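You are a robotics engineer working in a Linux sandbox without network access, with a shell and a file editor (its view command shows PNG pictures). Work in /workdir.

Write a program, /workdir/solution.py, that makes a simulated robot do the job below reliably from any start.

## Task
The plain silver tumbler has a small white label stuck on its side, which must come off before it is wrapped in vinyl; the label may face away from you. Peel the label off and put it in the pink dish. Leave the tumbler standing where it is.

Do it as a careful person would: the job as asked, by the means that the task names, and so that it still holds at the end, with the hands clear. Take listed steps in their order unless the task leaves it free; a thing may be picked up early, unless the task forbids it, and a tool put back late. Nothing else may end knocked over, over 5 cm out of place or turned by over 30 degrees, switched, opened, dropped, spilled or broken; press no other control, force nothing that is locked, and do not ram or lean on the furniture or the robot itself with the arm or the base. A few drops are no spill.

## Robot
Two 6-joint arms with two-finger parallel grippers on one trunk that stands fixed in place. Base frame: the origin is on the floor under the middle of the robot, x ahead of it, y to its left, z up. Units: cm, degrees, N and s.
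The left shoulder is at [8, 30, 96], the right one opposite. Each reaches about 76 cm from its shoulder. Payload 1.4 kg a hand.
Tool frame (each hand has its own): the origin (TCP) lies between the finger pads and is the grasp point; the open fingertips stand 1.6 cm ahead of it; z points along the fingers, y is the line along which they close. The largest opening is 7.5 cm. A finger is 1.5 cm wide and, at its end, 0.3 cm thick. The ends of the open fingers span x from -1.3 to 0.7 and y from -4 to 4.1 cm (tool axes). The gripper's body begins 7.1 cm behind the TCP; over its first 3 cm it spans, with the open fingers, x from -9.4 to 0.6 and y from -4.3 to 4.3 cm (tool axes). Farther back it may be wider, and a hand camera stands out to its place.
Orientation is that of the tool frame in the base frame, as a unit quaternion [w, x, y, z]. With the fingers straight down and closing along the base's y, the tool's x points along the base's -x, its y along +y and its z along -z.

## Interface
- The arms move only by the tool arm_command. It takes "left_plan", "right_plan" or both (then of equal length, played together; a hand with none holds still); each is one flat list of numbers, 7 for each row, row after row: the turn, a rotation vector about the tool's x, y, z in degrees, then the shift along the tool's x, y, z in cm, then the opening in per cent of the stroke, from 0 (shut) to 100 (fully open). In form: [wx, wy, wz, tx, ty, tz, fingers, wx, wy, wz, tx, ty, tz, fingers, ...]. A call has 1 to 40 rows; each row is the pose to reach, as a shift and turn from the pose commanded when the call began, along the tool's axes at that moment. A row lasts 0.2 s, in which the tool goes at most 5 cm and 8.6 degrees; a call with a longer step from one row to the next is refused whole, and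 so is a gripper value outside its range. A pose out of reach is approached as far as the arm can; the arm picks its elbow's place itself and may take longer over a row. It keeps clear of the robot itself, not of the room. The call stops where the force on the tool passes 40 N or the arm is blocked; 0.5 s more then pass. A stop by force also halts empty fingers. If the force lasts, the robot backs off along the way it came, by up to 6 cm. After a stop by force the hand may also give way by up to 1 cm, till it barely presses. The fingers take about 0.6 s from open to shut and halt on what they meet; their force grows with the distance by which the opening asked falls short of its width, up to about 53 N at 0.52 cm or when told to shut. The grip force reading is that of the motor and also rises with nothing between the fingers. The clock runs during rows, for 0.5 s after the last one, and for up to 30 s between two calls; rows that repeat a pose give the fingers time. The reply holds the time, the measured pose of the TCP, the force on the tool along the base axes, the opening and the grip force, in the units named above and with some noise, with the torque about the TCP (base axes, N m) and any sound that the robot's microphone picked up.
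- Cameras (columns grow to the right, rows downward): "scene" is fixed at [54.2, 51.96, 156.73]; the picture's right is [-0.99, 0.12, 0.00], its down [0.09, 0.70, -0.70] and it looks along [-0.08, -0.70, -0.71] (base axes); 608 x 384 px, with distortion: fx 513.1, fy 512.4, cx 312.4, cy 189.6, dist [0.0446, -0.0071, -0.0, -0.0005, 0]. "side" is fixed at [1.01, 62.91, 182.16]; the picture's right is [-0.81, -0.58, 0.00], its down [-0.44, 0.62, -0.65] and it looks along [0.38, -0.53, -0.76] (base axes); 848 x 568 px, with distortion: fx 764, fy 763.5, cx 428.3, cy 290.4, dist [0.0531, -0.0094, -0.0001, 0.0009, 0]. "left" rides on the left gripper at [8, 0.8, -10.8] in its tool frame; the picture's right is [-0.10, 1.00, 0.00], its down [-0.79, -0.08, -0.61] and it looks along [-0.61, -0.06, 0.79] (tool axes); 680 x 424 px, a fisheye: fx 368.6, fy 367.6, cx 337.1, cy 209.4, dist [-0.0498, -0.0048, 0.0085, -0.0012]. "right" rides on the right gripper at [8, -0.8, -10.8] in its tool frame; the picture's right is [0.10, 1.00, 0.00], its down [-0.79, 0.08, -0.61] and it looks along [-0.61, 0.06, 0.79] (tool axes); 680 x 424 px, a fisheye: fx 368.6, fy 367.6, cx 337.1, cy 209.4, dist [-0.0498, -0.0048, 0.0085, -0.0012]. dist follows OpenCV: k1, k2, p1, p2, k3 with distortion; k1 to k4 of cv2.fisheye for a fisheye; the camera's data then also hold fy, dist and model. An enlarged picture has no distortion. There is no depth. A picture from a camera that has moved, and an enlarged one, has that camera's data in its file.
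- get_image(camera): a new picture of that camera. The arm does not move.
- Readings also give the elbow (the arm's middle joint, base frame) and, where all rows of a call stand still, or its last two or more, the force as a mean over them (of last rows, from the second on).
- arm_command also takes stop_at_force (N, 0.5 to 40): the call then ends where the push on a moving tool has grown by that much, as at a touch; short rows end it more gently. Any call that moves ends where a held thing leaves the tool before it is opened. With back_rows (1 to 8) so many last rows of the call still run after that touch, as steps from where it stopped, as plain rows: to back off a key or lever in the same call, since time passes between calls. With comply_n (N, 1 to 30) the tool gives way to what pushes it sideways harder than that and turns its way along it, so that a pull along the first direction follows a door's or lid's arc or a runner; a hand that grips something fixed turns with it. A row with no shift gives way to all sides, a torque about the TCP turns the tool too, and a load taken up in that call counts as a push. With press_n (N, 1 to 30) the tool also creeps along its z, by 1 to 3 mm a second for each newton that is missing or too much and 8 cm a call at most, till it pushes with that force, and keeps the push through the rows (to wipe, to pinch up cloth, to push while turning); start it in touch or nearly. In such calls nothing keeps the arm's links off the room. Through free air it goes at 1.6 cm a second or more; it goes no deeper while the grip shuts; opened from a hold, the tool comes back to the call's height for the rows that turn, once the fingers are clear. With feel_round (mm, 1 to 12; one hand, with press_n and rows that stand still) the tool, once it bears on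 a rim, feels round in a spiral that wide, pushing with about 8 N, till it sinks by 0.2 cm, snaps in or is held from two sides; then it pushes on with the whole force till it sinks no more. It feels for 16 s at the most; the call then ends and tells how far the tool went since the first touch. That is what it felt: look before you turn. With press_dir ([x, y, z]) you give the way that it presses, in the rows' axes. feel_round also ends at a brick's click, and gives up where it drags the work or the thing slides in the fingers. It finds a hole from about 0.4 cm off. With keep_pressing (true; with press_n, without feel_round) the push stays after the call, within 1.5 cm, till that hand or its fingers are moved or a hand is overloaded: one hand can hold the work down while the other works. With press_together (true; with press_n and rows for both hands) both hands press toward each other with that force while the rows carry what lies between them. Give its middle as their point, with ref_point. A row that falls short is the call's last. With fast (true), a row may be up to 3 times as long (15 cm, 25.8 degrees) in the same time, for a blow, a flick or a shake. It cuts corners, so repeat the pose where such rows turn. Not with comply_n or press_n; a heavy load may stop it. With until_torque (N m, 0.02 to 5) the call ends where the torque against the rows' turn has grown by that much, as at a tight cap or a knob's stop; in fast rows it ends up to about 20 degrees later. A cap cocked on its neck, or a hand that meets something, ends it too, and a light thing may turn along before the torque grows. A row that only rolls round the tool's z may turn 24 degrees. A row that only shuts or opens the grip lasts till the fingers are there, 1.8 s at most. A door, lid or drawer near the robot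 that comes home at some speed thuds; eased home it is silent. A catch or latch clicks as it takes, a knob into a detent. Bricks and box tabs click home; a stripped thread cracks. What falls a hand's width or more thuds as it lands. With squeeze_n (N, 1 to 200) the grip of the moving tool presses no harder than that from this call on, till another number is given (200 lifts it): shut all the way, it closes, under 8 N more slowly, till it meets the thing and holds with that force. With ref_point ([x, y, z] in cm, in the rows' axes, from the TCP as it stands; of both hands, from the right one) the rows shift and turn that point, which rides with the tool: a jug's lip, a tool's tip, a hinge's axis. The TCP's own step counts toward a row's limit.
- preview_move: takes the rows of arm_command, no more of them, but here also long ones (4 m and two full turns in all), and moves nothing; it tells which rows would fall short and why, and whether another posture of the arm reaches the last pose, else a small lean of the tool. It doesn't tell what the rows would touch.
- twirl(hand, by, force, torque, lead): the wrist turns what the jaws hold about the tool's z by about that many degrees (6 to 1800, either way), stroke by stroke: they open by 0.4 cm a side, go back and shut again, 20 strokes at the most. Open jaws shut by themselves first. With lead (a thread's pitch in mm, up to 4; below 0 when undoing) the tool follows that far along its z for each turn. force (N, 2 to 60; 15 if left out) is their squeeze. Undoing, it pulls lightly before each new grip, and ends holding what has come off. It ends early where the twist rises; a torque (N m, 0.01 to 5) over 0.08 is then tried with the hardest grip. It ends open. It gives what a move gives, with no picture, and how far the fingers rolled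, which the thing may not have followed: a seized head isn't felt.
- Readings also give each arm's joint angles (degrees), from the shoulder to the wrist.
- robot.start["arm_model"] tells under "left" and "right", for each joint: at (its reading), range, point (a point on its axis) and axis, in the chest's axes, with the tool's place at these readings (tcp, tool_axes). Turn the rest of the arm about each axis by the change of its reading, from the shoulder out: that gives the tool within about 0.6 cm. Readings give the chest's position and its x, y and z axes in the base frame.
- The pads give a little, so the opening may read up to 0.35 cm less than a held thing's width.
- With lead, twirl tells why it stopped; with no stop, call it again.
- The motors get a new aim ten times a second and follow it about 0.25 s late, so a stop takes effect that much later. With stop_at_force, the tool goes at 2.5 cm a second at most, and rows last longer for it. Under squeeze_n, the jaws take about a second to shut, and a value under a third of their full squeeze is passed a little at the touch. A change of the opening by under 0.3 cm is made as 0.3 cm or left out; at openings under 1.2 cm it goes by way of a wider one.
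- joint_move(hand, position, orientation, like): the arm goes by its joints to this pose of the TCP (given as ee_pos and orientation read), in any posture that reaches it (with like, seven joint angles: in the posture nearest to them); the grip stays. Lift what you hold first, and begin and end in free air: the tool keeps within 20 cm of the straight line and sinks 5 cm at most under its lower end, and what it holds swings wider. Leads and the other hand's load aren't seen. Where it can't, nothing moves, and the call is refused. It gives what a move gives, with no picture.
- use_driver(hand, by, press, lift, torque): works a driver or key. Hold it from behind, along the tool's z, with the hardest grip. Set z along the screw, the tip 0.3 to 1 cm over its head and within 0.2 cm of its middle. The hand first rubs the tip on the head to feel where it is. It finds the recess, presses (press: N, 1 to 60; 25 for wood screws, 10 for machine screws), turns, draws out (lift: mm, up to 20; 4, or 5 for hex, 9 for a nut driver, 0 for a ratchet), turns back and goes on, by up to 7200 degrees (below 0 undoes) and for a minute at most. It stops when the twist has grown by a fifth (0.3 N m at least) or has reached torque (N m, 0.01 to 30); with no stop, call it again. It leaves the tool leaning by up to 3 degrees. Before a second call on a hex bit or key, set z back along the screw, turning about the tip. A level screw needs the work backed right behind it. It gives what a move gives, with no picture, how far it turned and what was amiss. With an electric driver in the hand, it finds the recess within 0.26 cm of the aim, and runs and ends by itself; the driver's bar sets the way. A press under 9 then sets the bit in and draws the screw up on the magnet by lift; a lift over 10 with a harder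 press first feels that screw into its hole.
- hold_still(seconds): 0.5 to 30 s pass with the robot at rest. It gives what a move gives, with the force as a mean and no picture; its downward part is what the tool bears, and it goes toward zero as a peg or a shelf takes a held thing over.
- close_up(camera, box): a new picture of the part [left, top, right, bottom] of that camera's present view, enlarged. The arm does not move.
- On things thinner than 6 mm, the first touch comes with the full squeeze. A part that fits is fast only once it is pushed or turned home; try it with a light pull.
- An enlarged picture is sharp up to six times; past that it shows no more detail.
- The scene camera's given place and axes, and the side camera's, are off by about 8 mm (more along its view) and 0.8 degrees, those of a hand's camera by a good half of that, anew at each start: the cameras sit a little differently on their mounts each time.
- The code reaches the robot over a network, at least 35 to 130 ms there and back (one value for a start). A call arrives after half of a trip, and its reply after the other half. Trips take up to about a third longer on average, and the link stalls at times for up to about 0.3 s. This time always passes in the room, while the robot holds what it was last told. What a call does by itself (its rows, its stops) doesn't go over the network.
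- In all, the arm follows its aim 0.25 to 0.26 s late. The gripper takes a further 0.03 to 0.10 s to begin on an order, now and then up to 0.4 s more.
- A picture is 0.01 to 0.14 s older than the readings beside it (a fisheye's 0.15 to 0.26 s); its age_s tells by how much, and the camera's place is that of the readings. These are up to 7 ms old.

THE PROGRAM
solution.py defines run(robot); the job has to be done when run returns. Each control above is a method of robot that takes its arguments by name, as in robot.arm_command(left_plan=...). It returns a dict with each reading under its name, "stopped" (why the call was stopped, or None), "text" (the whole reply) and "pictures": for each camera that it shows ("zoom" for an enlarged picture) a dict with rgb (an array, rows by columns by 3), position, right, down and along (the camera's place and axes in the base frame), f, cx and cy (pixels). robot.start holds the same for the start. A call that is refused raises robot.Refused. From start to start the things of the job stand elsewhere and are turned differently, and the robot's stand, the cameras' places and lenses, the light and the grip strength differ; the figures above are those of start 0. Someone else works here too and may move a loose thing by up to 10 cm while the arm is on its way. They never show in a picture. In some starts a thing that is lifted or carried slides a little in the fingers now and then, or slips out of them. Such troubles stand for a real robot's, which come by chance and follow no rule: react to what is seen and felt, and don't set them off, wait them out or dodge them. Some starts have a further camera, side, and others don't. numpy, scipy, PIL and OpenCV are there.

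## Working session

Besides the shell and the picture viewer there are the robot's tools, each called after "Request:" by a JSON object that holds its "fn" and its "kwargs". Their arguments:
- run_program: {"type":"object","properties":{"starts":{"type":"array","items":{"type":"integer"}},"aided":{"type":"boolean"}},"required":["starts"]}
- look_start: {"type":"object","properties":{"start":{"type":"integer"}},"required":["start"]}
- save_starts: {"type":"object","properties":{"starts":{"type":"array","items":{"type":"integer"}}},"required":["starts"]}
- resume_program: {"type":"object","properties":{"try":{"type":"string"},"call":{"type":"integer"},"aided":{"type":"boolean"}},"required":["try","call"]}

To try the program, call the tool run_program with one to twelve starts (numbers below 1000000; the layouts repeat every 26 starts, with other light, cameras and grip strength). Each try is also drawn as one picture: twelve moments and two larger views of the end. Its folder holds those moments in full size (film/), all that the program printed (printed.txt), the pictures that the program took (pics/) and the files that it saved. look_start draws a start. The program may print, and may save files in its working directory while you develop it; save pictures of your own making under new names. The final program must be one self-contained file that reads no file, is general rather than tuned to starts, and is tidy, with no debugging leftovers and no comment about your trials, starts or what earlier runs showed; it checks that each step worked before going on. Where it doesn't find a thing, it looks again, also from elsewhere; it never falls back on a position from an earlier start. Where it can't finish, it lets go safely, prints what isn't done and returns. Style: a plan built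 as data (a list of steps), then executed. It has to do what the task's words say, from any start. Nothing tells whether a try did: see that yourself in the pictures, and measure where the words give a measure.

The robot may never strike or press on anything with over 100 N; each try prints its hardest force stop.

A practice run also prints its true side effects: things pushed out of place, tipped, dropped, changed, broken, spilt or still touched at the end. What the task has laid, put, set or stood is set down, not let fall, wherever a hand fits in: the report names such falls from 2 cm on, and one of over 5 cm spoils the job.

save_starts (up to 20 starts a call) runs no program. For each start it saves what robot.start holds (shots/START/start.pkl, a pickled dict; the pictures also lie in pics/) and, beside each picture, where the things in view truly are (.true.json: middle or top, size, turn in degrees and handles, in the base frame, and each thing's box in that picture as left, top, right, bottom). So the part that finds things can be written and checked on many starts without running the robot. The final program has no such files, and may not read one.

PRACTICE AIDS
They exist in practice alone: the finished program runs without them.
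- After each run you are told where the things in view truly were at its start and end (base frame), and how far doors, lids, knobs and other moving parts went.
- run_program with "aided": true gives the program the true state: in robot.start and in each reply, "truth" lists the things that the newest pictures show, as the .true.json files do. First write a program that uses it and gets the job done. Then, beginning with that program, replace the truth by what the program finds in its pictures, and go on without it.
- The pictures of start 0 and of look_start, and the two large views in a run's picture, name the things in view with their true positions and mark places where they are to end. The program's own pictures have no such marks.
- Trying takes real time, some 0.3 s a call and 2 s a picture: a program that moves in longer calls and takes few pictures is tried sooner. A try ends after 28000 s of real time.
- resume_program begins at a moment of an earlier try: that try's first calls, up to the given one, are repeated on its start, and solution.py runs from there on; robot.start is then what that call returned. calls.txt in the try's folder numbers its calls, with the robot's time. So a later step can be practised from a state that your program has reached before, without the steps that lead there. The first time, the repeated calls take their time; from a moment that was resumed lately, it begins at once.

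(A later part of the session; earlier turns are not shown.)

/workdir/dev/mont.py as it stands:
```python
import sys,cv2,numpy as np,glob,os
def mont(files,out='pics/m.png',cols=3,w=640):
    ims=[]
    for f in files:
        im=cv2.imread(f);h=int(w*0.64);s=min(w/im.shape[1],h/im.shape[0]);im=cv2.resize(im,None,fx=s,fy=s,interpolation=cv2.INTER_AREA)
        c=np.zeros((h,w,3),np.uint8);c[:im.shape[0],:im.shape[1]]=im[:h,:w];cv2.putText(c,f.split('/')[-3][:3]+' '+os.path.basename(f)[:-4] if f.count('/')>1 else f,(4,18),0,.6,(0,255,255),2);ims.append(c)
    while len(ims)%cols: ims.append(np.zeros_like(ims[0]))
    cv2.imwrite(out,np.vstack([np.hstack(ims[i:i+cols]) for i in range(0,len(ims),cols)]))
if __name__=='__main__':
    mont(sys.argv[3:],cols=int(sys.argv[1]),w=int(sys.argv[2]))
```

View /workdir/pics/m.png

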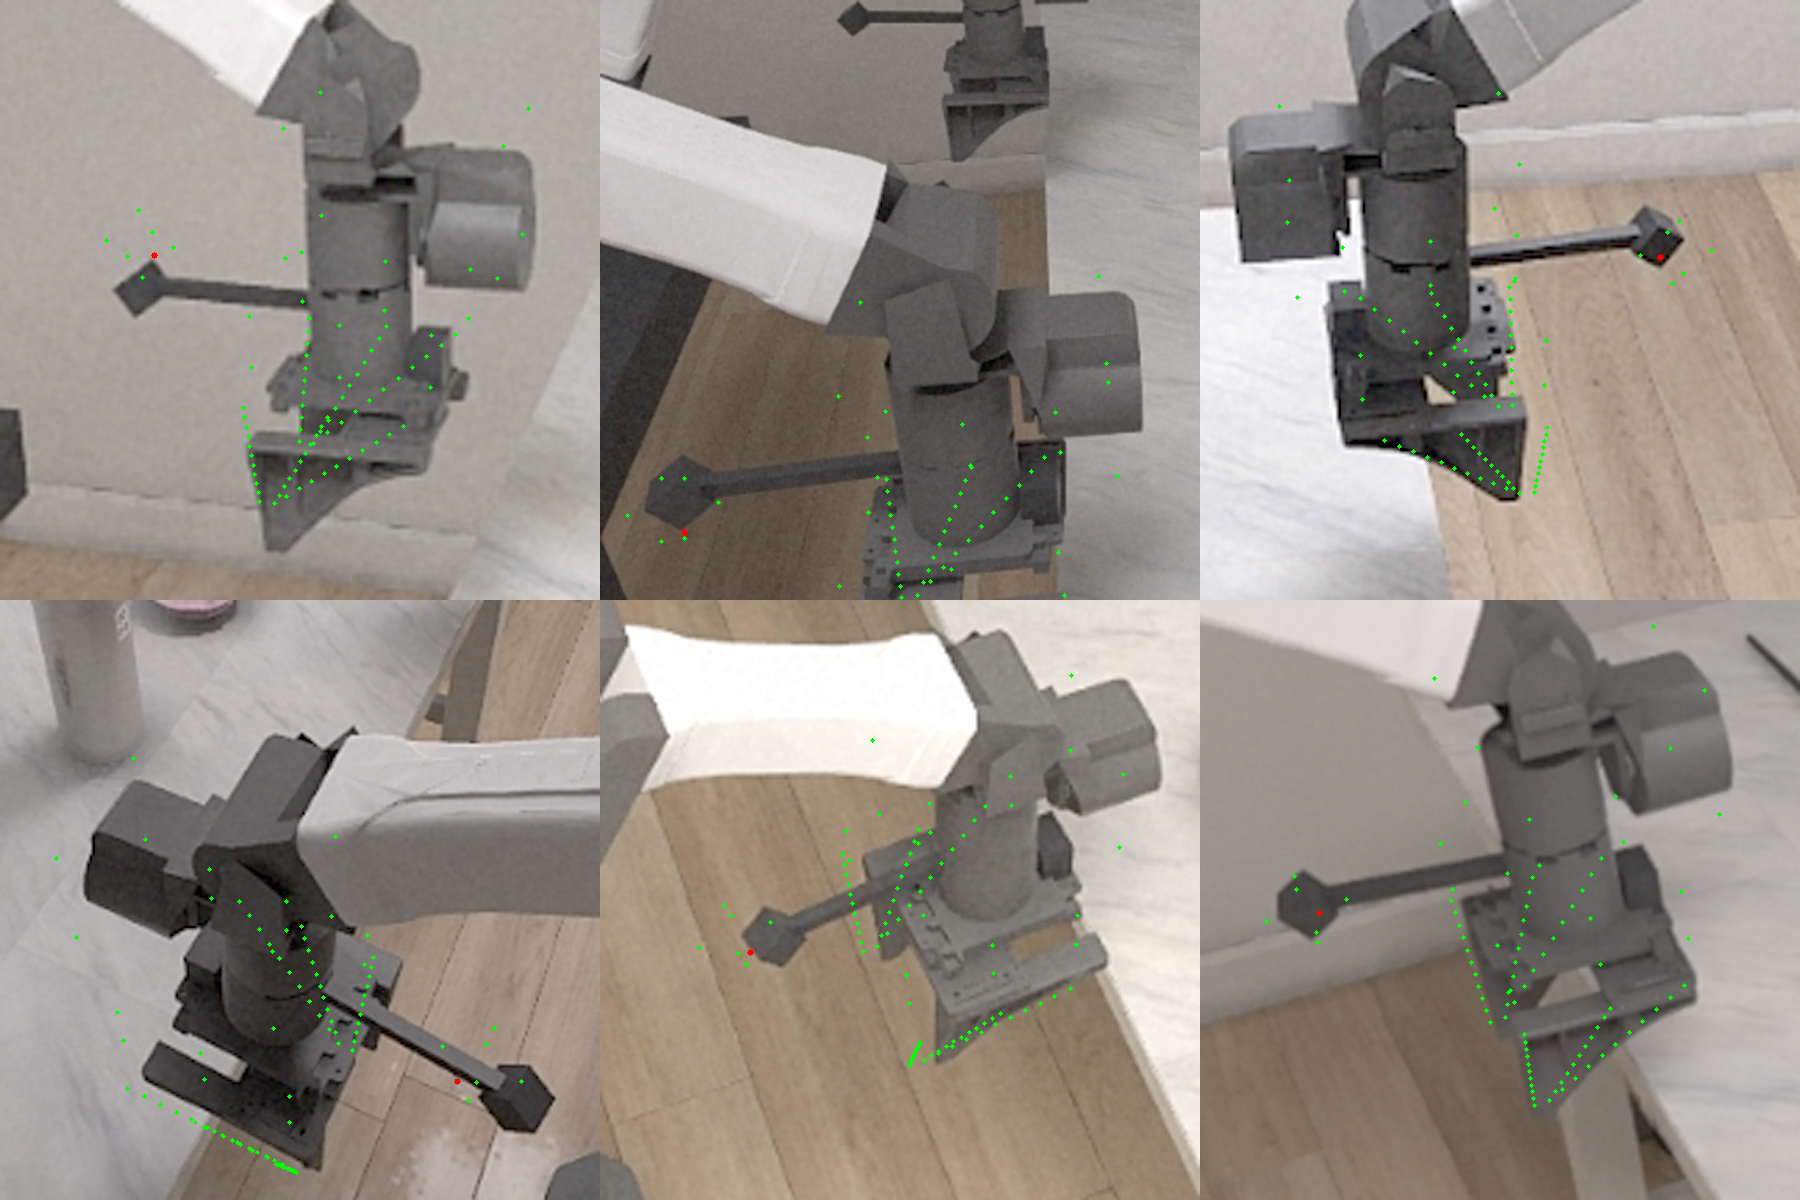

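```bash
cd /workdir && ls dev && cat dev/p1.py
```

```text
base.py
e1.py
e2.py
e3.py
ink.npy
ink2.npy
mont.py
p1.py
p2.py
reach.py
t1.py
t2.py
t3.py
t4.py
t5.py
t6.py
t7.py
t8.py
t9.py
"""Peel the label off the silver tumbler and lay it in the pink dish.

The label is flat and the wall is round, so its long edges stand a little proud.
One hand sets its fingertips on the wall on either side of it, pinches it lightly
by those edges, draws it off and sets it down in the dish. The fixed cameras give
rough places; everything near a thing is steered by the hand's own camera.

Units: cm, degrees, N.
"""
import itertools
from typing import Callable, NamedTuple

import cv2
import numpy as np
from scipy import ndimage
from scipy.optimize import least_squares
from scipy.spatial.transform import Rotation

# ------------------------------------------------------------------ the things

TABLE_Z = 80.0
TUMBLER_RADIUS, TUMBLER_HEIGHT = 3.7, 20.5
DISH_RADIUS, DISH_FOOT_RADIUS, DISH_HEIGHT, DISH_FLOOR = 5.4, 3.6, 3.0, 0.4
SCRAP_HEIGHT = 1.4
LABEL_WIDTH, LABEL_LENGTH = 1.6, 3.0
LABEL_HEIGHT = 15.0                     # of its middle above the table; only a first guess

# The label's print in cells of 0.5 mm, as tenths of ink, by the first row of each line.
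PRINT_CELLS_PER_CM = 20
PRINT_LINES = {9: """
.......12221........1221........
......58999961....16999971......
.....6999999981...799999981.....
....29993138994..4997226995.....
....5995...4995..7992..1998.....
....1221...4996.1998....7991....
...........7994.1997....6992....
..........6998..2997....6993....
........169992..2997....6993....
.......179982...2997....6993....
......189971....1997....6992....
.....189961......998....7991....
.....7996........7991..1998.....
....49982111111..4996115995.....
....79999999998...799999981.....
....89999999998...17999972......
....22222222222.....2442........
""", 37: """
........12321......111.1111.....
......279999951...5999999992....
.....3999879997...5999999992....
....19993..17994...11115997.....
....4997....3998......29981.....
....6995....19991....18993......
....7994.....9991....7994.......
....6994....19991...5996........
....5995....1999...49971........
....29981...5996..29981.........
.....79973259992..8997444443....
.....1799999993..19999999997....
.......3688751...16777777775....
"""}

# -------------------------------------------------------- the hand (tool axes)

STROKE = 7.5
TIP = np.array([0.1, 0.0, 1.6])         # middle between the ends of the fingers
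TIP_CORNER = np.array([0.5, 0.0, 1.6])  # the same for the corners that the camera sees
TIP_THICKNESS = 0.3
UP = np.array([0.0, 0.0, 1.0])


class Failed(Exception):
    """A step did not bring what it should."""


# -------------------------------------------------------------------- geometry

def unit(v):
    return v / np.linalg.norm(v, axis=-1, keepdims=True)


def turn(*vector):
    """The rotation matrix of a rotation vector."""
    return Rotation.from_rotvec(vector, degrees=True).as_matrix()


def turn_vector(matrix):
    return Rotation.from_matrix(matrix).as_rotvec(degrees=True)


def heading(v):
    return np.degrees(np.arctan2(v[1], v[0]))


def level(yaw):
    """The horizontal unit vector with this heading."""
    return np.stack([np.cos(np.radians(yaw)), np.sin(np.radians(yaw)), 0 * yaw], -1)


def aimed(yaw, pitch=0.0, roll=0.0):
    """Tool axes with the fingers heading yaw and pitched down; unrolled, the camera is below."""
    return turn(0, 0, yaw) @ turn(0, 90 + pitch, 0) @ turn(0, 0, roll)


class Pose(NamedTuple):
    at: np.ndarray
    axes: np.ndarray

    def to_base(self, points):
        return self.at + np.asarray(points) @ self.axes.T

    def to_own(self, points):
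        return (np.asarray(points) - self.at) @ self.axes

    def shifted(self, by):
        return Pose(self.at + by, self.axes)


def tool_pose(tip, axes):
    """The pose of the tool that has its fingertips at tip."""
    return Pose(tip - axes @ TIP, axes)


def grid(xs, ys):
    """Points of the plane z = 0; x grows along the rows and y along the columns."""
    x, y = np.meshgrid(xs, ys, indexing="ij")
    return np.stack([x, y, np.zeros_like(x)], -1)


class View:
    """A picture with its camera; offset corrects the camera's given place."""

    def __init__(self, picture, offset=0.0):
        self.rgb = np.asarray(picture["rgb"], np.float32)
        self.grey = self.rgb.mean(2)
        axes = np.column_stack([picture["right"], picture["down"], picture["along"]])
        self.pose = Pose(np.asarray(picture["position"]) + offset, axes)
        self.focal = np.array([picture["f"], picture.get("fy", picture["f"])])
        self.centre = np.array([picture["cx"], picture["cy"]])
        self.size = np.array(self.grey.shape[::-1])
        self.fisheye = picture.get("model") == "fisheye"
        self.dist = list(picture.get("dist", [0, 0]))[:4 if self.fisheye else 2]

    def _stretch(self, r):
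        return 1 + sum(k * r ** (2 * i + 2) for i, k in enumerate(self.dist))

    def project(self, points):
        own = self.pose.to_own(points)
        off = np.linalg.norm(own[..., :2], axis=-1, keepdims=True) + 1e-9
        angle = np.minimum(np.arctan2(off, own[..., 2:]), 1.35 if self.fisheye else 1.0)
        r = angle if self.fisheye else np.tan(angle)
        return self.centre + self.focal * own[..., :2] / off * r * self._stretch(r)

    def rays(self, pixels):
        flat = (np.asarray(pixels) - self.centre) / self.focal
        seen = r = np.linalg.norm(flat, axis=-1, keepdims=True) + 1e-9
        for _ in range(6):
            r = seen / self._stretch(r)
        angle = r if self.fisheye else np.arctan(r)
        return np.concatenate([flat / seen * np.sin(angle), np.cos(angle)], -1) @ self.pose.axes.T

    def shows(self, points, margin=0):
        pixels = self.project(points)
        return np.all((pixels >= margin) & (pixels <= self.size - 1 - margin), axis=-1)

    def sample(self, image, points):
        """The values of an image of this view where the points lie."""
        pixels = self.project(points)
        return ndimage.map_coordinates(image, [pixels[..., 1], pixels[..., 0]], order=1, mode="nearest")

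    def pixels_per_cm(self, point):
        return self.focal[0] / np.linalg.norm(point - self.pose.at)

    def box(self, point, radius):
        """The square of the picture that shows a ball."""
        half = min(radius * self.pixels_per_cm(point), self.size.min() / 2 - 1)
        u, v = np.clip(self.project(point), half, self.size - 1 - half)
        return [int(u - half), int(v - half), int(u + half), int(v + half)]
```

```bash
cd /workdir && cat dev/p2.py
```

```text
# ---------------------------------------------------------------------- vision

def blur(image, sigma):
    return cv2.GaussianBlur(image, (0, 0), sigma)


def disc(diameter):
    size = 2 * int(diameter / 2) + 1
    return cv2.getStructuringElement(cv2.MORPH_ELLIPSE, (size, size))


def best_places(places, scores, count, apart):
    """The best scoring places that lie well apart, each with its score."""
    found, scores = [], scores.copy()
    for _ in range(count):
        best = np.unravel_index(np.argmax(scores), scores.shape)
        found.append((scores[best], places[best]))
        scores[np.linalg.norm(places - places[best], axis=-1) < apart] = -np.inf
    return found


def table_places(step):
    """The part of the table top that the arms may reach."""
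    return grid(np.arange(42, 92, step), np.arange(-45, 45, step)) + TABLE_Z * UP


def tumbler_scores(view, feet):
    """How well the outline of a plain, open, upright tumbler fits the view at each place."""
    light = blur(np.log(view.grey + 8), 0.9)
    slopes = [cv2.Sobel(light, cv2.CV_32F, *order) / 8 for order in ((1, 0), (0, 1))]
    chroma = np.log(blur(view.rgb, 1.0) + 8)
    chroma -= chroma.mean(2, keepdims=True)
    colourful = np.linalg.norm(chroma - np.median(chroma, axis=(0, 1)), axis=2)

    def edge(points, tangent):
        along = unit(view.project(points + 0.1 * tangent) - view.project(points))
        du, dv = (view.sample(slope, points) for slope in slopes)
        across = np.abs(du * along[..., 1] - dv * along[..., 0])
        lengthwise = np.abs(du * along[..., 0] + dv * along[..., 1])
        return np.clip((across - 1.5 * lengthwise) / 0.04, 0, 1) * view.shows(points)

    top = feet + TUMBLER_HEIGHT * UP
    toward = unit((view.pose.at - feet) * [1, 1, 0])
    aside = np.cross(UP, toward)
    angles, heights = np.arange(0, 360, 18.0), np.linspace(2, TUMBLER_HEIGHT - 2, 8)
    rim = np.mean([edge(top + (TUMBLER_RADIUS - 0.3) * level(a), level(a + 90)) for a in angles], 0)
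    flanks = [np.mean([edge(feet + side * TUMBLER_RADIUS * aside + h * UP, UP) for h in heights], 0)
              for side in (-1, 1)]
    wall = [feet + TUMBLER_RADIUS * toward + h * UP for h in heights]
    outside = np.median([view.sample(light, p) for p in wall[4:]], 0)
    inside = np.mean([view.sample(light, top + 1.8 * level(a)) for a in angles[::4]], 0)
    tint = np.mean([view.sample(colourful, p) for p in wall], 0)
    return (rim + 0.5 * sum(flanks) + np.clip(outside - inside, -0.5, 0.5) * view.shows(top)
            - np.clip(4 * (tint - 0.12), 0, 1))


def find_tumblers(views):
    """Likely places of the tumbler's foot, the best first."""
    feet = table_places(0.4)
    maps = [blur(ndimage.maximum_filter(tumbler_scores(view, feet), 9), 2.0) for view in views]
    return best_places(feet, np.mean(maps, 0), 3, 8.0)


def pinkness(view):
    """About 1 on the dish and about 0 on grey things, wood and strong reds."""
    red, green, blue = np.log(blur(view.rgb, 0.8) + 6).transpose(2, 0, 1)
    warm, cool = red - green, blue - green
    greyish = (view.grey > np.percentile(view.grey, 50)) & (warm - cool < 0.25) & (warm < 0.25)
    if greyish.any():
        warm, cool = warm - np.median(warm[greyish]), cool - np.median(cool[greyish])
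    return np.clip(np.minimum(warm / 0.2, (warm + 2 * cool) / 0.35), 0, 1) * (warm < 0.85)


def find_dish(views):
    """The score and the rough place of the dish's foot, from whole views of the table."""
    step = 0.5
    feet = table_places(step)
    offsets = np.linalg.norm(grid(*[np.arange(-9, 9.1, step)] * 2), axis=-1)
    inner, outer = offsets < DISH_RADIUS, (offsets > DISH_RADIUS + 1) & (offsets < 9)
    kernel = (inner / inner.sum() - 1.5 * outer / outer.sum()).astype(np.float32)
    middle = feet + (DISH_HEIGHT - 0.5) * UP
    maps = [cv2.filter2D(view.sample(pinkness(view), middle) * view.shows(middle), -1, kernel)
            for view in views]
    weights = [np.clip(scores.max(), 0.01, 1) ** 4 for scores in maps]
    _, foot = best_places(feet, np.average(maps, 0, weights), 1, 0)[0]
    near = np.linalg.norm(feet - foot, axis=-1) < 3
    return max(scores[near].max() for scores in maps), foot


def fit_dish(view, guess):
    """The pose of the dish's foot from its outline in a near view, or None."""
    pink = cv2.morphologyEx((pinkness(view) > 0.5).astype(np.uint8), cv2.MORPH_OPEN, disc(5))
    outlines = cv2.findContours(pink, cv2.RETR_EXTERNAL, cv2.CHAIN_APPROX_NONE)[0]
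    middle = guess.to_base(DISH_HEIGHT * UP)
    reach = DISH_RADIUS * view.pixels_per_cm(middle)
    outlines = [o for o in outlines if cv2.contourArea(o) > 0.05 * reach ** 2
                and cv2.pointPolygonTest(o, view.project(middle).tolist(), True) > -1.5 * reach]
    if not outlines:
        return None
    pixels = np.concatenate(outlines)[:, 0]
    by_hand = cv2.dilate((view.grey < 0.5 * np.median(view.grey[pink > 0])).astype(np.uint8), disc(7))
    free = (by_hand[pixels[:, 1], pixels[:, 0]] == 0) & np.all((pixels > 3) & (pixels < view.size - 4), 1)
    if free.sum() < 1.5 * reach:
        return None
    rays = view.rays(pixels[free][::2])
    heights = np.linspace(0, DISH_HEIGHT, 5)[:, None]
    radii = np.interp(heights, [0, DISH_HEIGHT], [DISH_FOOT_RADIUS, DISH_RADIUS])

    def posed(x):
        return Pose(guess.at + x[:3], turn(x[3], x[4], 0))

    def misses(x):
        pose = posed(x)
        eye, own = pose.to_own(view.pose.at), rays @ pose.axes
        depth = (heights - eye[2]) / np.minimum(own[:, 2], -0.05)
        off = np.linalg.norm(eye[:2] + depth[..., None] * own[:, :2], axis=-1) - radii
        return np.r_[off.min(0), x[:3] / 30, x[3:] / 25]

    x = np.zeros(5)
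    for tolerance in (2.0, 0.4, 0.08):
        x = least_squares(misses, x, loss="cauchy", f_scale=tolerance, x_scale=[1, 1, 1, 4, 4]).x
    fitting = np.abs(misses(x)[:-5]) < 0.2
    if 2 * fitting.sum() < 1.5 * reach or fitting.mean() < 0.5 or abs(x[2]) > 5:
        return None
    return posed(x)


def find_scraps(view, dish):
    """Points of the dish's floor (in its own axes) that something other than the dish covers."""
    floor = grid(*[np.arange(-DISH_FOOT_RADIUS, DISH_FOOT_RADIUS, 0.1)] * 2) + DISH_FLOOR * UP
    points = dish.to_base(floor + 0.4 * SCRAP_HEIGHT * UP)
    colour = np.stack([view.sample(np.log(view.rgb[..., c] + 6), points) for c in range(3)], -1)
    within = np.linalg.norm(floor[..., :2], axis=-1) < DISH_FOOT_RADIUS - 0.5
    colour -= np.median(colour[within], 0)
    odd = np.linalg.norm(colour - 0.7 * colour.mean(-1, keepdims=True), axis=-1) > 0.15
    odd = cv2.morphologyEx((odd & within).astype(np.uint8), cv2.MORPH_CLOSE, disc(5))
    odd = cv2.morphologyEx(odd, cv2.MORPH_OPEN, disc(3))
    return floor[::2, ::2][odd[::2, ::2] > 0]


def print_image():
    """The label's ink, upright. In the label's axes x runs down it and z into the wall."""
    image = np.zeros((round(LABEL_LENGTH * PRINT_CELLS_PER_CM), round(LABEL_WIDTH * PRINT_CELLS_PER_CM)),
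                     np.float32)
    for first, art in PRINT_LINES.items():
        for row, cells in enumerate(art.split(), first):
            image[row] = [int(cell) / 9 for cell in cells.replace(".", "0")]
    return image


PRINT = print_image()


def label_cells(rows, columns, cells_per_cm):
    """The middles of a patch of cells about the label's middle, in the order of its picture."""
    return grid((np.arange(rows) - (rows - 1) / 2) / cells_per_cm,
                ((columns - 1) / 2 - np.arange(columns)) / cells_per_cm)


def ink_of(view, near):
    """How much darker than its ground each thin stroke is."""
    scale = view.pixels_per_cm(near)
    grey = blur(view.grey, max(0.5, 0.02 * scale))
    return 1 - grey / (cv2.morphologyEx(grey, cv2.MORPH_CLOSE, disc(0.28 * scale + 2)) + 1)


def search_label(view, ink, guesses, span):
    """The pose, in the plane of one of the guesses, where the print matches best."""
    cells_per_cm = 12
    size = int(2 * span * cells_per_cm)
    cells = label_cells(size + int(LABEL_LENGTH * cells_per_cm), size + int(LABEL_WIDTH * cells_per_cm),
                        cells_per_cm)
    model = blur(cv2.resize(PRINT, (19, 36), interpolation=cv2.INTER_AREA), 0.8)
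    best = (-1.0, None)
    for guess in guesses:
        points = guess.to_base(cells)
        patch = blur(view.sample(ink, points) * view.shows(points), 0.8)
        patch[::7, ::5] += 0.1          # keeps blank ground from matching by chance
        _, score, _, (column, row) = cv2.minMaxLoc(cv2.matchTemplate(patch, model, cv2.TM_CCOEFF_NORMED))
        if score > best[0]:
            best = (score, Pose(points[row:row + 36, column:column + 19].mean((0, 1)), guess.axes))
    return best[1]


def refine_label(view, ink, guess):
    """The label's pose near a guess, and how well its print matches there (1 at best)."""
    cells = label_cells(*PRINT.shape, PRINT_CELLS_PER_CM)

    def standard(image, sigma):
        image = blur(image.astype(np.float64), sigma)[3:-3, 1:-1].ravel()
        return (image - image.mean()) / (np.linalg.norm(image - image.mean()) + 1e-6)

    def posed(x):
        return Pose(guess.to_base(x[:3]), guess.axes @ turn(*x[3:]))

    def misses(x, sigma):
        seen = view.sample(ink, posed(x).to_base(cells))
        return np.r_[standard(seen, sigma) - standard(PRINT, sigma), x[3:] / 500]

    x = np.zeros(6)
    for sigma in (2.5, 0.8):
        x = least_squares(misses, x, args=(sigma,), x_scale=[0.1, 0.1, 0.5, 3, 3, 3], max_nfev=25).x
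    return 1 - np.sum(misses(x, 0.8)[:-3] ** 2) / 2, posed(x)


def find_label(view, guess, span, turns=((0, 0, 0),)):
    """The label's pose within span of a guess, which may be off by one of the turns, or None."""
    ink = ink_of(view, guess.at)
    guesses = [Pose(view.pose.at + depth * (guess.at - view.pose.at), guess.axes @ turn(*by))
               for depth in (0.9, 1.0, 1.1) for by in turns]
    match, pose = refine_label(view, ink, search_label(view, ink, guesses, span))
    return pose if match > 0.8 else None


def camera_error(view, tool, opening):
    """How far the hand's camera sits from its given place (tool axes), by the open fingertips."""
    step = 0.02
    corner = tool.to_base(TIP_CORNER)
    across = tool.axes[:, 1]
    ahead = unit(np.cross(across, corner - view.pose.at))
    ahead *= np.sign(ahead @ tool.axes[:, 2])
    plane = Pose(corner, np.column_stack([-ahead, across, np.cross(across, ahead)]))
    tips = []
    for side in (-1, 1):
        cells = grid(np.arange(-1.3, 1.8, step), side * opening / 2 + np.arange(-1.3, 1.3, step))
        patch = blur(view.sample(view.grey, plane.to_base(cells)), 1.0)
        finger, ground = np.percentile(patch[-20:], 10), np.median(patch[:30])
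        blobs, _ = ndimage.label(patch < (finger + ground) / 2)
        blob = blobs == np.bincount(blobs[-1][blobs[-1] > 0], minlength=1).argmax()
        if ground < 1.6 * finger or blob[0].any():
            return None
        end = cells[blob][cells[blob][:, 0] < cells[blob][:, 0].min() + 0.12]
        tips.append(end.mean(0) - [0.07, 0, 0])
    scale = (tips[1][1] - tips[0][1]) / (opening + TIP_THICKNESS)
    sight = (plane.to_base(np.mean(tips, 0)) - view.pose.at) / scale
    error = tool.axes.T @ (corner - sight - view.pose.at)
    return error if np.linalg.norm(error) < 1.6 and abs(tips[0][0] - tips[1][0]) < 0.25 else None
```

```bash
cd /workdir && cat dev/base.py && cat dev/e3.py
```

```text
import numpy as np, cv2
from scipy.spatial.transform import Rotation as Rot
from scipy.optimize import least_squares
np.set_printoptions(precision=2,suppress=True,linewidth=160)
def quat(R):
    x,y,z,w=Rot.from_matrix(R).as_quat(); return [float(w),float(x),float(y),float(z)]
def mat(q):
    return Rot.from_quat([q[1],q[2],q[3],q[0]]).as_matrix()
def rv(v): return Rot.from_rotvec(np.radians(v)).as_matrix()
def frame(yaw,pitch,roll=0):
    """tool z heads yaw, pitched down by pitch; roll 0: camera below"""
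    R0=np.array([[0,0,1.],[0,1,0],[-1,0,0]])
    return rv([0,0,yaw])@rv([0,pitch,0])@R0@rv([0,0,roll])
class Kin:
    def __init__(s,start,side):
        m=start['arm_model'][side]; s.at=np.array(m['at']); s.rng=np.array(m['range'])
        C=np.array(start['chest axes']).T; c=np.array(start['chest position'])
        s.pt=np.array(m['point'])@C.T+c; s.ax=np.array(m['axis'])@C.T
        s.tcp=C@np.array(m['tcp'])+c; s.R=C@np.array(m['tool_axes']).T
        s.idx=[0,1,3,4,5,6]
    def fk(s,q,pts=False):
        R=np.eye(3);t=np.zeros(3);P=[]
        for i in s.idx:
            P.append(R@s.pt[i]+t)
            Ri=rv(s.ax[i]*(q[i]-s.at[i])); t=R@(s.pt[i]-Ri@s.pt[i])+t; R=R@Ri
        return (R@s.tcp+t,R@s.R,P) if pts else (R@s.tcp+t,R@s.R)
    def ik(s,p,R,q0=None):
        q=np.array(s.at if q0 is None else q0,float)
        def f(v):
            q[s.idx]=v; pp,RR=s.fk(q); return np.r_[pp-p,20*Rot.from_matrix(RR@R.T).as_rotvec()]
        lo,hi=s.rng[s.idx].T
        r=least_squares(f,np.clip(q[s.idx],lo+.1,hi-.1),bounds=(lo,hi),max_nfev=60); q[s.idx]=r.x
        return q,np.linalg.norm(r.fun)
class Hand:
    def __init__(s,robot,side):
        s.robot=robot;s.side=side;s.kin=Kin(robot.start,side);s.take(robot.start);s.p=s.pm.copy();s.R=s.Rm.copy();s.open=100
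    def take(s,r):
        s.r=r;s.pm=np.array(r[s.side+'_ee_pos']);s.Rm=mat(r[s.side+'_orientation']);s.q=np.array(r[s.side+'_joint angles'])
        s.F=np.array(r[s.side+'_ft_force']);s.w=r[s.side+'_grip_width'];s.gf=r[s.side+'_grip_force']
    def jump(s,p,R):
        q,e=s.kin.ik(np.array(p,float),R,s.q)
        r=s.robot.joint_move(hand=s.side,position=[float(v) for v in p],orientation=quat(R),like=[float(v) for v in q])
        s.p=np.array(p,float);s.R=R;s.take(r);return r
    def go(s,p=None,R=None,op=None,step=2.,ang=6.,hold=0,**kw):
        p=s.p if p is None else np.array(p,float);R=s.R if R is None else R;op=s.open if op is None else op
        d=s.R.T@(p-s.p);w=np.degrees(Rot.from_matrix(s.R.T@R).as_rotvec())
        n=int(min(40-hold,max(1,np.ceil(np.linalg.norm(d)/step),np.ceil(np.linalg.norm(w)/ang))))
        rows=[]
        for i in list(range(1,n+1))+[n]*hold: rows+=[*(w*i/n),*(d*i/n),op]
        r=s.robot.arm_command(**{s.side+'_plan':[float(v) for v in rows]},**kw)
        s.take(r);s.p=p;s.R=R;s.open=op
        if r['stopped']: print('STOP',r['stopped']);s.p=s.pm.copy();s.R=s.Rm.copy()
        return r
    def say(s,tag=''):
        print(tag,s.side,'t',s.r['t'],'cmd',s.p,'meas',s.pm,'dR',np.degrees(Rot.from_matrix(s.Rm@s.R.T).as_rotvec()),'F',s.F,'w',s.w,'gf',s.gf,'q',s.q)
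def proj(c,P):
    P=np.atleast_2d(P)-c['position'];X=np.c_[P@c['right'],P@c['down'],P@c['along']]
    x=X[:,:2]/X[:,2:];r=np.linalg.norm(x,axis=1,keepdims=True);k=c.get('dist')
    if k is not None:
        if c['model']=='fisheye':
            rr=np.linalg.norm(X[:,:2],axis=1,keepdims=True)+1e-12;th=np.arctan2(rr,X[:,2:]);x=X[:,:2]/rr*th*(1+k[0]*th**2+k[1]*th**4+k[2]*th**6+k[3]*th**8)
        else: x=x*(1+k[0]*r**2+k[1]*r**4+k[4]*r**6)
    return x*[c['f'],c.get('fy',c['f'])]+[c['cx'],c['cy']]
def zoom(robot,cam,c,P,half):
    u=proj(c,P)[0];H,W=c['rgb'].shape[:2];hy=half*H/W
    u=[np.clip(u[0],half,W-half),np.clip(u[1],hy,H-hy)]
    return robot.close_up(camera=cam,box=[int(u[0]-half),int(u[1]-hy),int(u[0]+half),int(u[1]+hy)])
def truth(r,names=('size label','blank tumbler')):
    return {t['name']:(t['centre'],t.get('yaw'),t.get('tilt')) for t in r.get('truth',[]) if t['name'] in names}
class Reach:
    """closed-form posture of one arm"""
    def __init__(s,start,side):
        k=Kin(start,side);s.k=k;P=k.pt;s.hub=P[0][:2];s.sh=np.array([np.linalg.norm(P[1][:2]-s.hub),P[1][2]])
        s.l1=np.linalg.norm(P[3]-P[1]);s.l2=np.linalg.norm(P[4]-P[3])
        W=P[5]+k.ax[5]*((P[6]-P[5])@k.ax[5]);s.l3=np.linalg.norm(W-P[4]);s.W=k.R.T@(W-k.tcp)
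        s.sign=np.array([k.ax[0][2],1,1,1,-k.ax[5]@k.R[:,0],k.ax[6]@k.R[:,2]]).round()
        s.zero=0;s.zero=k.at[k.idx]-s.solve(k.tcp,k.R)[0]
    def solve(s,p,R):
        W=p+R@s.W;d=W[:2]-s.hub;yaw=np.arctan2(d[1],d[0]);A=rv([0,0,-np.degrees(yaw)])@R;z=A[:,2]
        pit=np.arctan2(-z[2],z[0]);sw=np.arcsin(z[1]);B=(rv([0,np.degrees(pit),0])@rv([0,0,np.degrees(sw)])@frame(0,0)).T@A
        roll=np.arctan2(B[1,0],B[0,0])
        v=np.array([np.linalg.norm(d),W[2]])-s.sh-s.l3*np.array([np.cos(pit),-np.sin(pit)]);D=np.linalg.norm(v)
        bend=np.arccos(np.clip((D*D-s.l1**2-s.l2**2)/(2*s.l1*s.l2),-1,1))
        up=np.arctan2(v[0],v[1])-np.arctan2(s.l2*np.sin(bend),s.l1+s.l2*np.cos(bend))
        q=np.degrees([yaw,up,bend,pit+np.pi/2-up-bend,sw,roll])*s.sign+s.zero
        lo,hi=s.k.rng[s.k.idx].T
        return q,s.l1+s.l2-D,np.minimum(q-lo,hi-q).min()
import pickle
def run(robot):
    lab=np.array(truth(robot.start)['size label'][0])
    D=np.array(truth(robot.start,['scrap dish'])['scrap dish'][0])
    K=Reach(robot.start,'right')
    side='right' if K.solve(lab+[-1.1,0,0],frame(0,0))[1]>(0 if D[1]<-9.5 else 3) else 'left'
    K=Reach(robot.start,side);H=Hand(robot,side);log=[]
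    def look(tag,P=None,half=80):
        r=robot.get_image(camera=side);c=r['pictures'][side]
        if tag in('pinch','pulled'):print(tag,H.p,H.pm,H.w,H.gf,list(truth(r).values()))
        z=zoom(robot,side,c,P,half) if P is not None else None
        log.append(dict(tag=tag,side=side,p=H.pm,R=H.Rm,w=H.w,q=H.q,full=c,zoom=z and z['pictures']['zoom'],truth=r['truth'],box=None))
    tip=lambda:H.pm+H.Rm@[0,0,1.6]
    H.go(H.p+[0,0,12],step=4)
    H.go(lab+[-22,0,5],frame(0,35),step=3,hold=3);look('far',lab,110);look('wide',tip(),130)
    H.go(op=0,hold=4);look('shut',tip(),57)
    H.go(op=36,hold=4);look('half',tip(),57)
    H.go(lab+[-8,0,-.3],frame(0,0),hold=3);look('near',lab)
    H.go(lab+[-3.5,0,-.4],hold=3);look('close',lab)
    H.go(lab+[-.8,0,-.4],step=.4,hold=3);look('touch',tip())
    H.go(op=0,hold=6,squeeze_n=3);look('pinch',tip())
    H.go(lab+[-4,0,0],step=.25,hold=2);look('pulled',tip())
    H.go(lab+[-12,0,3],step=1.5)
    d=D[:2]-K.hub;yaw=np.degrees(np.arctan2(d[1],d[0]));t=np.r_[D[:2],85]
    for pit in range(65,10,-2):
        R=frame(yaw,pit,-90)
        if K.solve(t-1.6*R[:,2],R)[1]>.5:break
    H.go(t-14*R[:,2]+[0,0,4],R,step=2,hold=3);look('dish0')
    H.go(t-7*R[:,2]+[0,0,1],R,step=2,hold=3);look('dish1',D,170)
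    H.go(t-1.6*R[:,2]+[0,0,1],R,step=1,hold=3);look('dish2')
    H.go(op=40,hold=4);look('rel',D,170)
    H.go(t-7*R[:,2]+[0,0,1],R,step=2,hold=3);look('dish3',D,170)
    pickle.dump(log,open('log.pkl','wb'))
```

```bash
cd /workdir && ls runs runs/009_start14 runs/009_start14/pics | head -80; cat shots/0/pics/000_scene.true.json | head -c 3000
```

```text
runs:
003_start0
004_start0
005_start0
007_start14
008_start0
009_start1
009_start12
009_start14
009_start17
009_start3
009_start4
009_start6
009_start8

runs/009_start14:
calls.txt
film
film.png
log.pkl
pics
printed.txt
solution.py

runs/009_start14/pics:
000_left.json
000_left.png
000_right.json
000_right.png
000_scene.json
000_scene.png
000_side.json
000_side.png
004_right.json
004_right.png
005_zoom.json
005_zoom.png
006_right.json
006_right.png
007_zoom.json
007_zoom.png
009_right.json
009_right.png
010_zoom.json
010_zoom.png
012_right.json
012_right.png
013_zoom.json
013_zoom.png
016_right.json
016_right.png
017_zoom.json
017_zoom.png
019_right.json
019_right.png
020_zoom.json
020_zoom.png
022_right.json
022_right.png
023_zoom.json
023_zoom.png
026_right.json
026_right.png
027_zoom.json
027_zoom.png
030_right.json
030_right.png
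031_zoom.json
031_zoom.png
035_right.json
035_right.png
037_right.json
037_right.png
038_zoom.json
038_zoom.png
040_right.json
040_right.png
043_right.json
043_right.png
044_zoom.json
{"time_s": 0.0, "things": [{"name": "size label", "centre": [63.3, 10.0, 95.0], "size": [1.6, 3.0, 0.0], "yaw": -90.0, "tilt": 90, "foot_top_z": [93.5, 96.5], "box": [203, 290, 207, 311]}, {"name": "scrap dish", "centre": [51.8, -9.0, 81.5], "size": [10.8, 10.8, 3.0], "yaw": -112.0, "tilt": 0, "foot_top_z": [80.0, 83.0], "box": [252, 220, 311, 268]}, {"name": "vinyl wad", "centre": [51.3, -10.4, 81.1], "size": [1.7, 1.5, 1.3], "yaw": -112.0, "tilt": 0, "foot_top_z": [80.4, 81.7], "box": [279, 240, 288, 248]}, {"name": "vinyl wad", "centre": [52.3, -8.0, 81.0], "size": [1.7, 1.7, 1.2], "yaw": -112.0, "tilt": 0, "foot_top_z": [80.4, 81.6], "box": [275, 250, 284, 258]}, {"name": "blank tumbler", "centre": [67.0, 10.0, 90.2], "size": [7.4, 7.4, 20.5], "yaw": -180.0, "tilt": 0, "foot_top_z": [80.0, 100.5], "box": [139, 258, 219, 381]}, {"name": "vinyl squeegee", "centre": [74.0, -40.1, 80.5], "size": [7.0, 6.0, 1.1], "yaw": -82.0, "tilt": 0, "foot_top_z": [80.0, 81.1], "box": [155, 140, 186, 164]}, {"name": "resin ball", "centre": [75.2, 47.9, 82.3], "size": [4.7, 4.6, 4.6], "yaw": -90.0, "tilt": 0, "foot_top_z": [80.0, 84.6]}, {"name": "tumbler cradle", "centre": [79.5, -27.0, 82.1], "size": [11.0, 16.0, 4.2], "yaw": -90.0, "tilt": 0, "foot_top_z": [80.0, 84.2], "box": [90, 162, 180, 220]}, {"name": "vinyl overhang", "centre": [79.2, 20.1, 83.6], "corners": [[81.0, 23.3, 83.6], [80.1, 23.7, 83.6], [77.4, 16.8, 83.7], [78.3, 16.5, 83.7]], "top_z": 87.4, "own_corners": [[78.7, 20.2, 80.0], [78.7, 20.2, 80.0], [79.6, 19.9, 80.0], [79.6, 19.9, 80.0]], "lies_open": 0.39}, {"name": "paint brush", "centre":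 [79.5, -48.0, 80.4], "size": [17.0, 1.4, 0.9], "yaw": -2.0, "tilt": 0, "foot_top_z": [80.0, 80.9], "box": [110, 129, 186, 136]}]}
```

View /workdir/start0/pics/000_side.png

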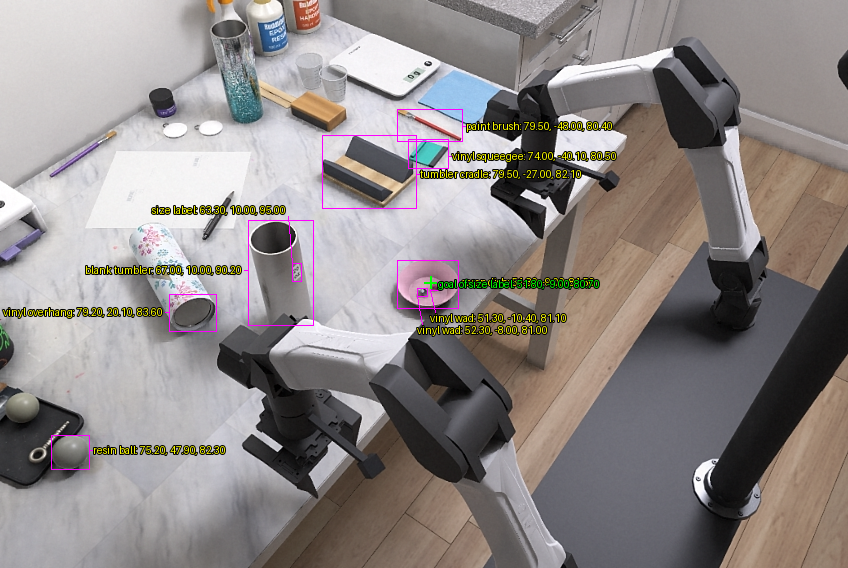

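```bash
cd /workdir && P=runs/009_start14/pics; ls $P | grep png; python3 dev/mont.py 4 400 $P/004_right.png $P/007_zoom.png $P/019_right.png $P/023_zoom.png $P/027_zoom.png $P/031_zoom.png $P/037_right.png $P/040_right.png; cat runs/009_start14/calls.txt | head -60
```

```text
000_left.png
000_right.png
000_scene.png
000_side.png
004_right.png
005_zoom.png
006_right.png
007_zoom.png
009_right.png
010_zoom.png
012_right.png
013_zoom.png
016_right.png
017_zoom.png
019_right.png
020_zoom.png
022_right.png
023_zoom.png
026_right.png
027_zoom.png
030_right.png
031_zoom.png
035_right.png
037_right.png
038_zoom.png
040_right.png
043_right.png
044_zoom.png
046_right.png
047_zoom.png
1 1.4 s arm_command
2 5.2 s arm_command
3 5.3 s get_image
4 5.4 s close_up
5 5.5 s get_image
6 5.6 s close_up
7 7.6 s arm_command
8 7.7 s get_image
9 7.8 s close_up
10 9.6 s arm_command
11 9.7 s get_image
12 9.8 s close_up
13 12.6 s arm_command
14 12.7 s get_image
15 12.8 s close_up
16 14.6 s arm_command
17 14.7 s get_image
18 14.8 s close_up
19 17.4 s arm_command
20 17.5 s get_image
21 17.6 s close_up
22 20.9 s arm_command
23 21.0 s get_image
24 21.1 s close_up
25 24.7 s arm_command
26 24.8 s get_image
27 24.9 s close_up
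28 26.7 s arm_command
29 31.3 s arm_command
30 31.4 s get_image
31 33.6 s arm_command
32 33.7 s get_image
33 33.8 s close_up
34 36.2 s arm_command
35 36.3 s get_image
36 38.1 s arm_command
37 38.2 s get_image
38 38.3 s close_up
39 40.1 s arm_command
40 40.2 s get_image
41 40.3 s close_up
```

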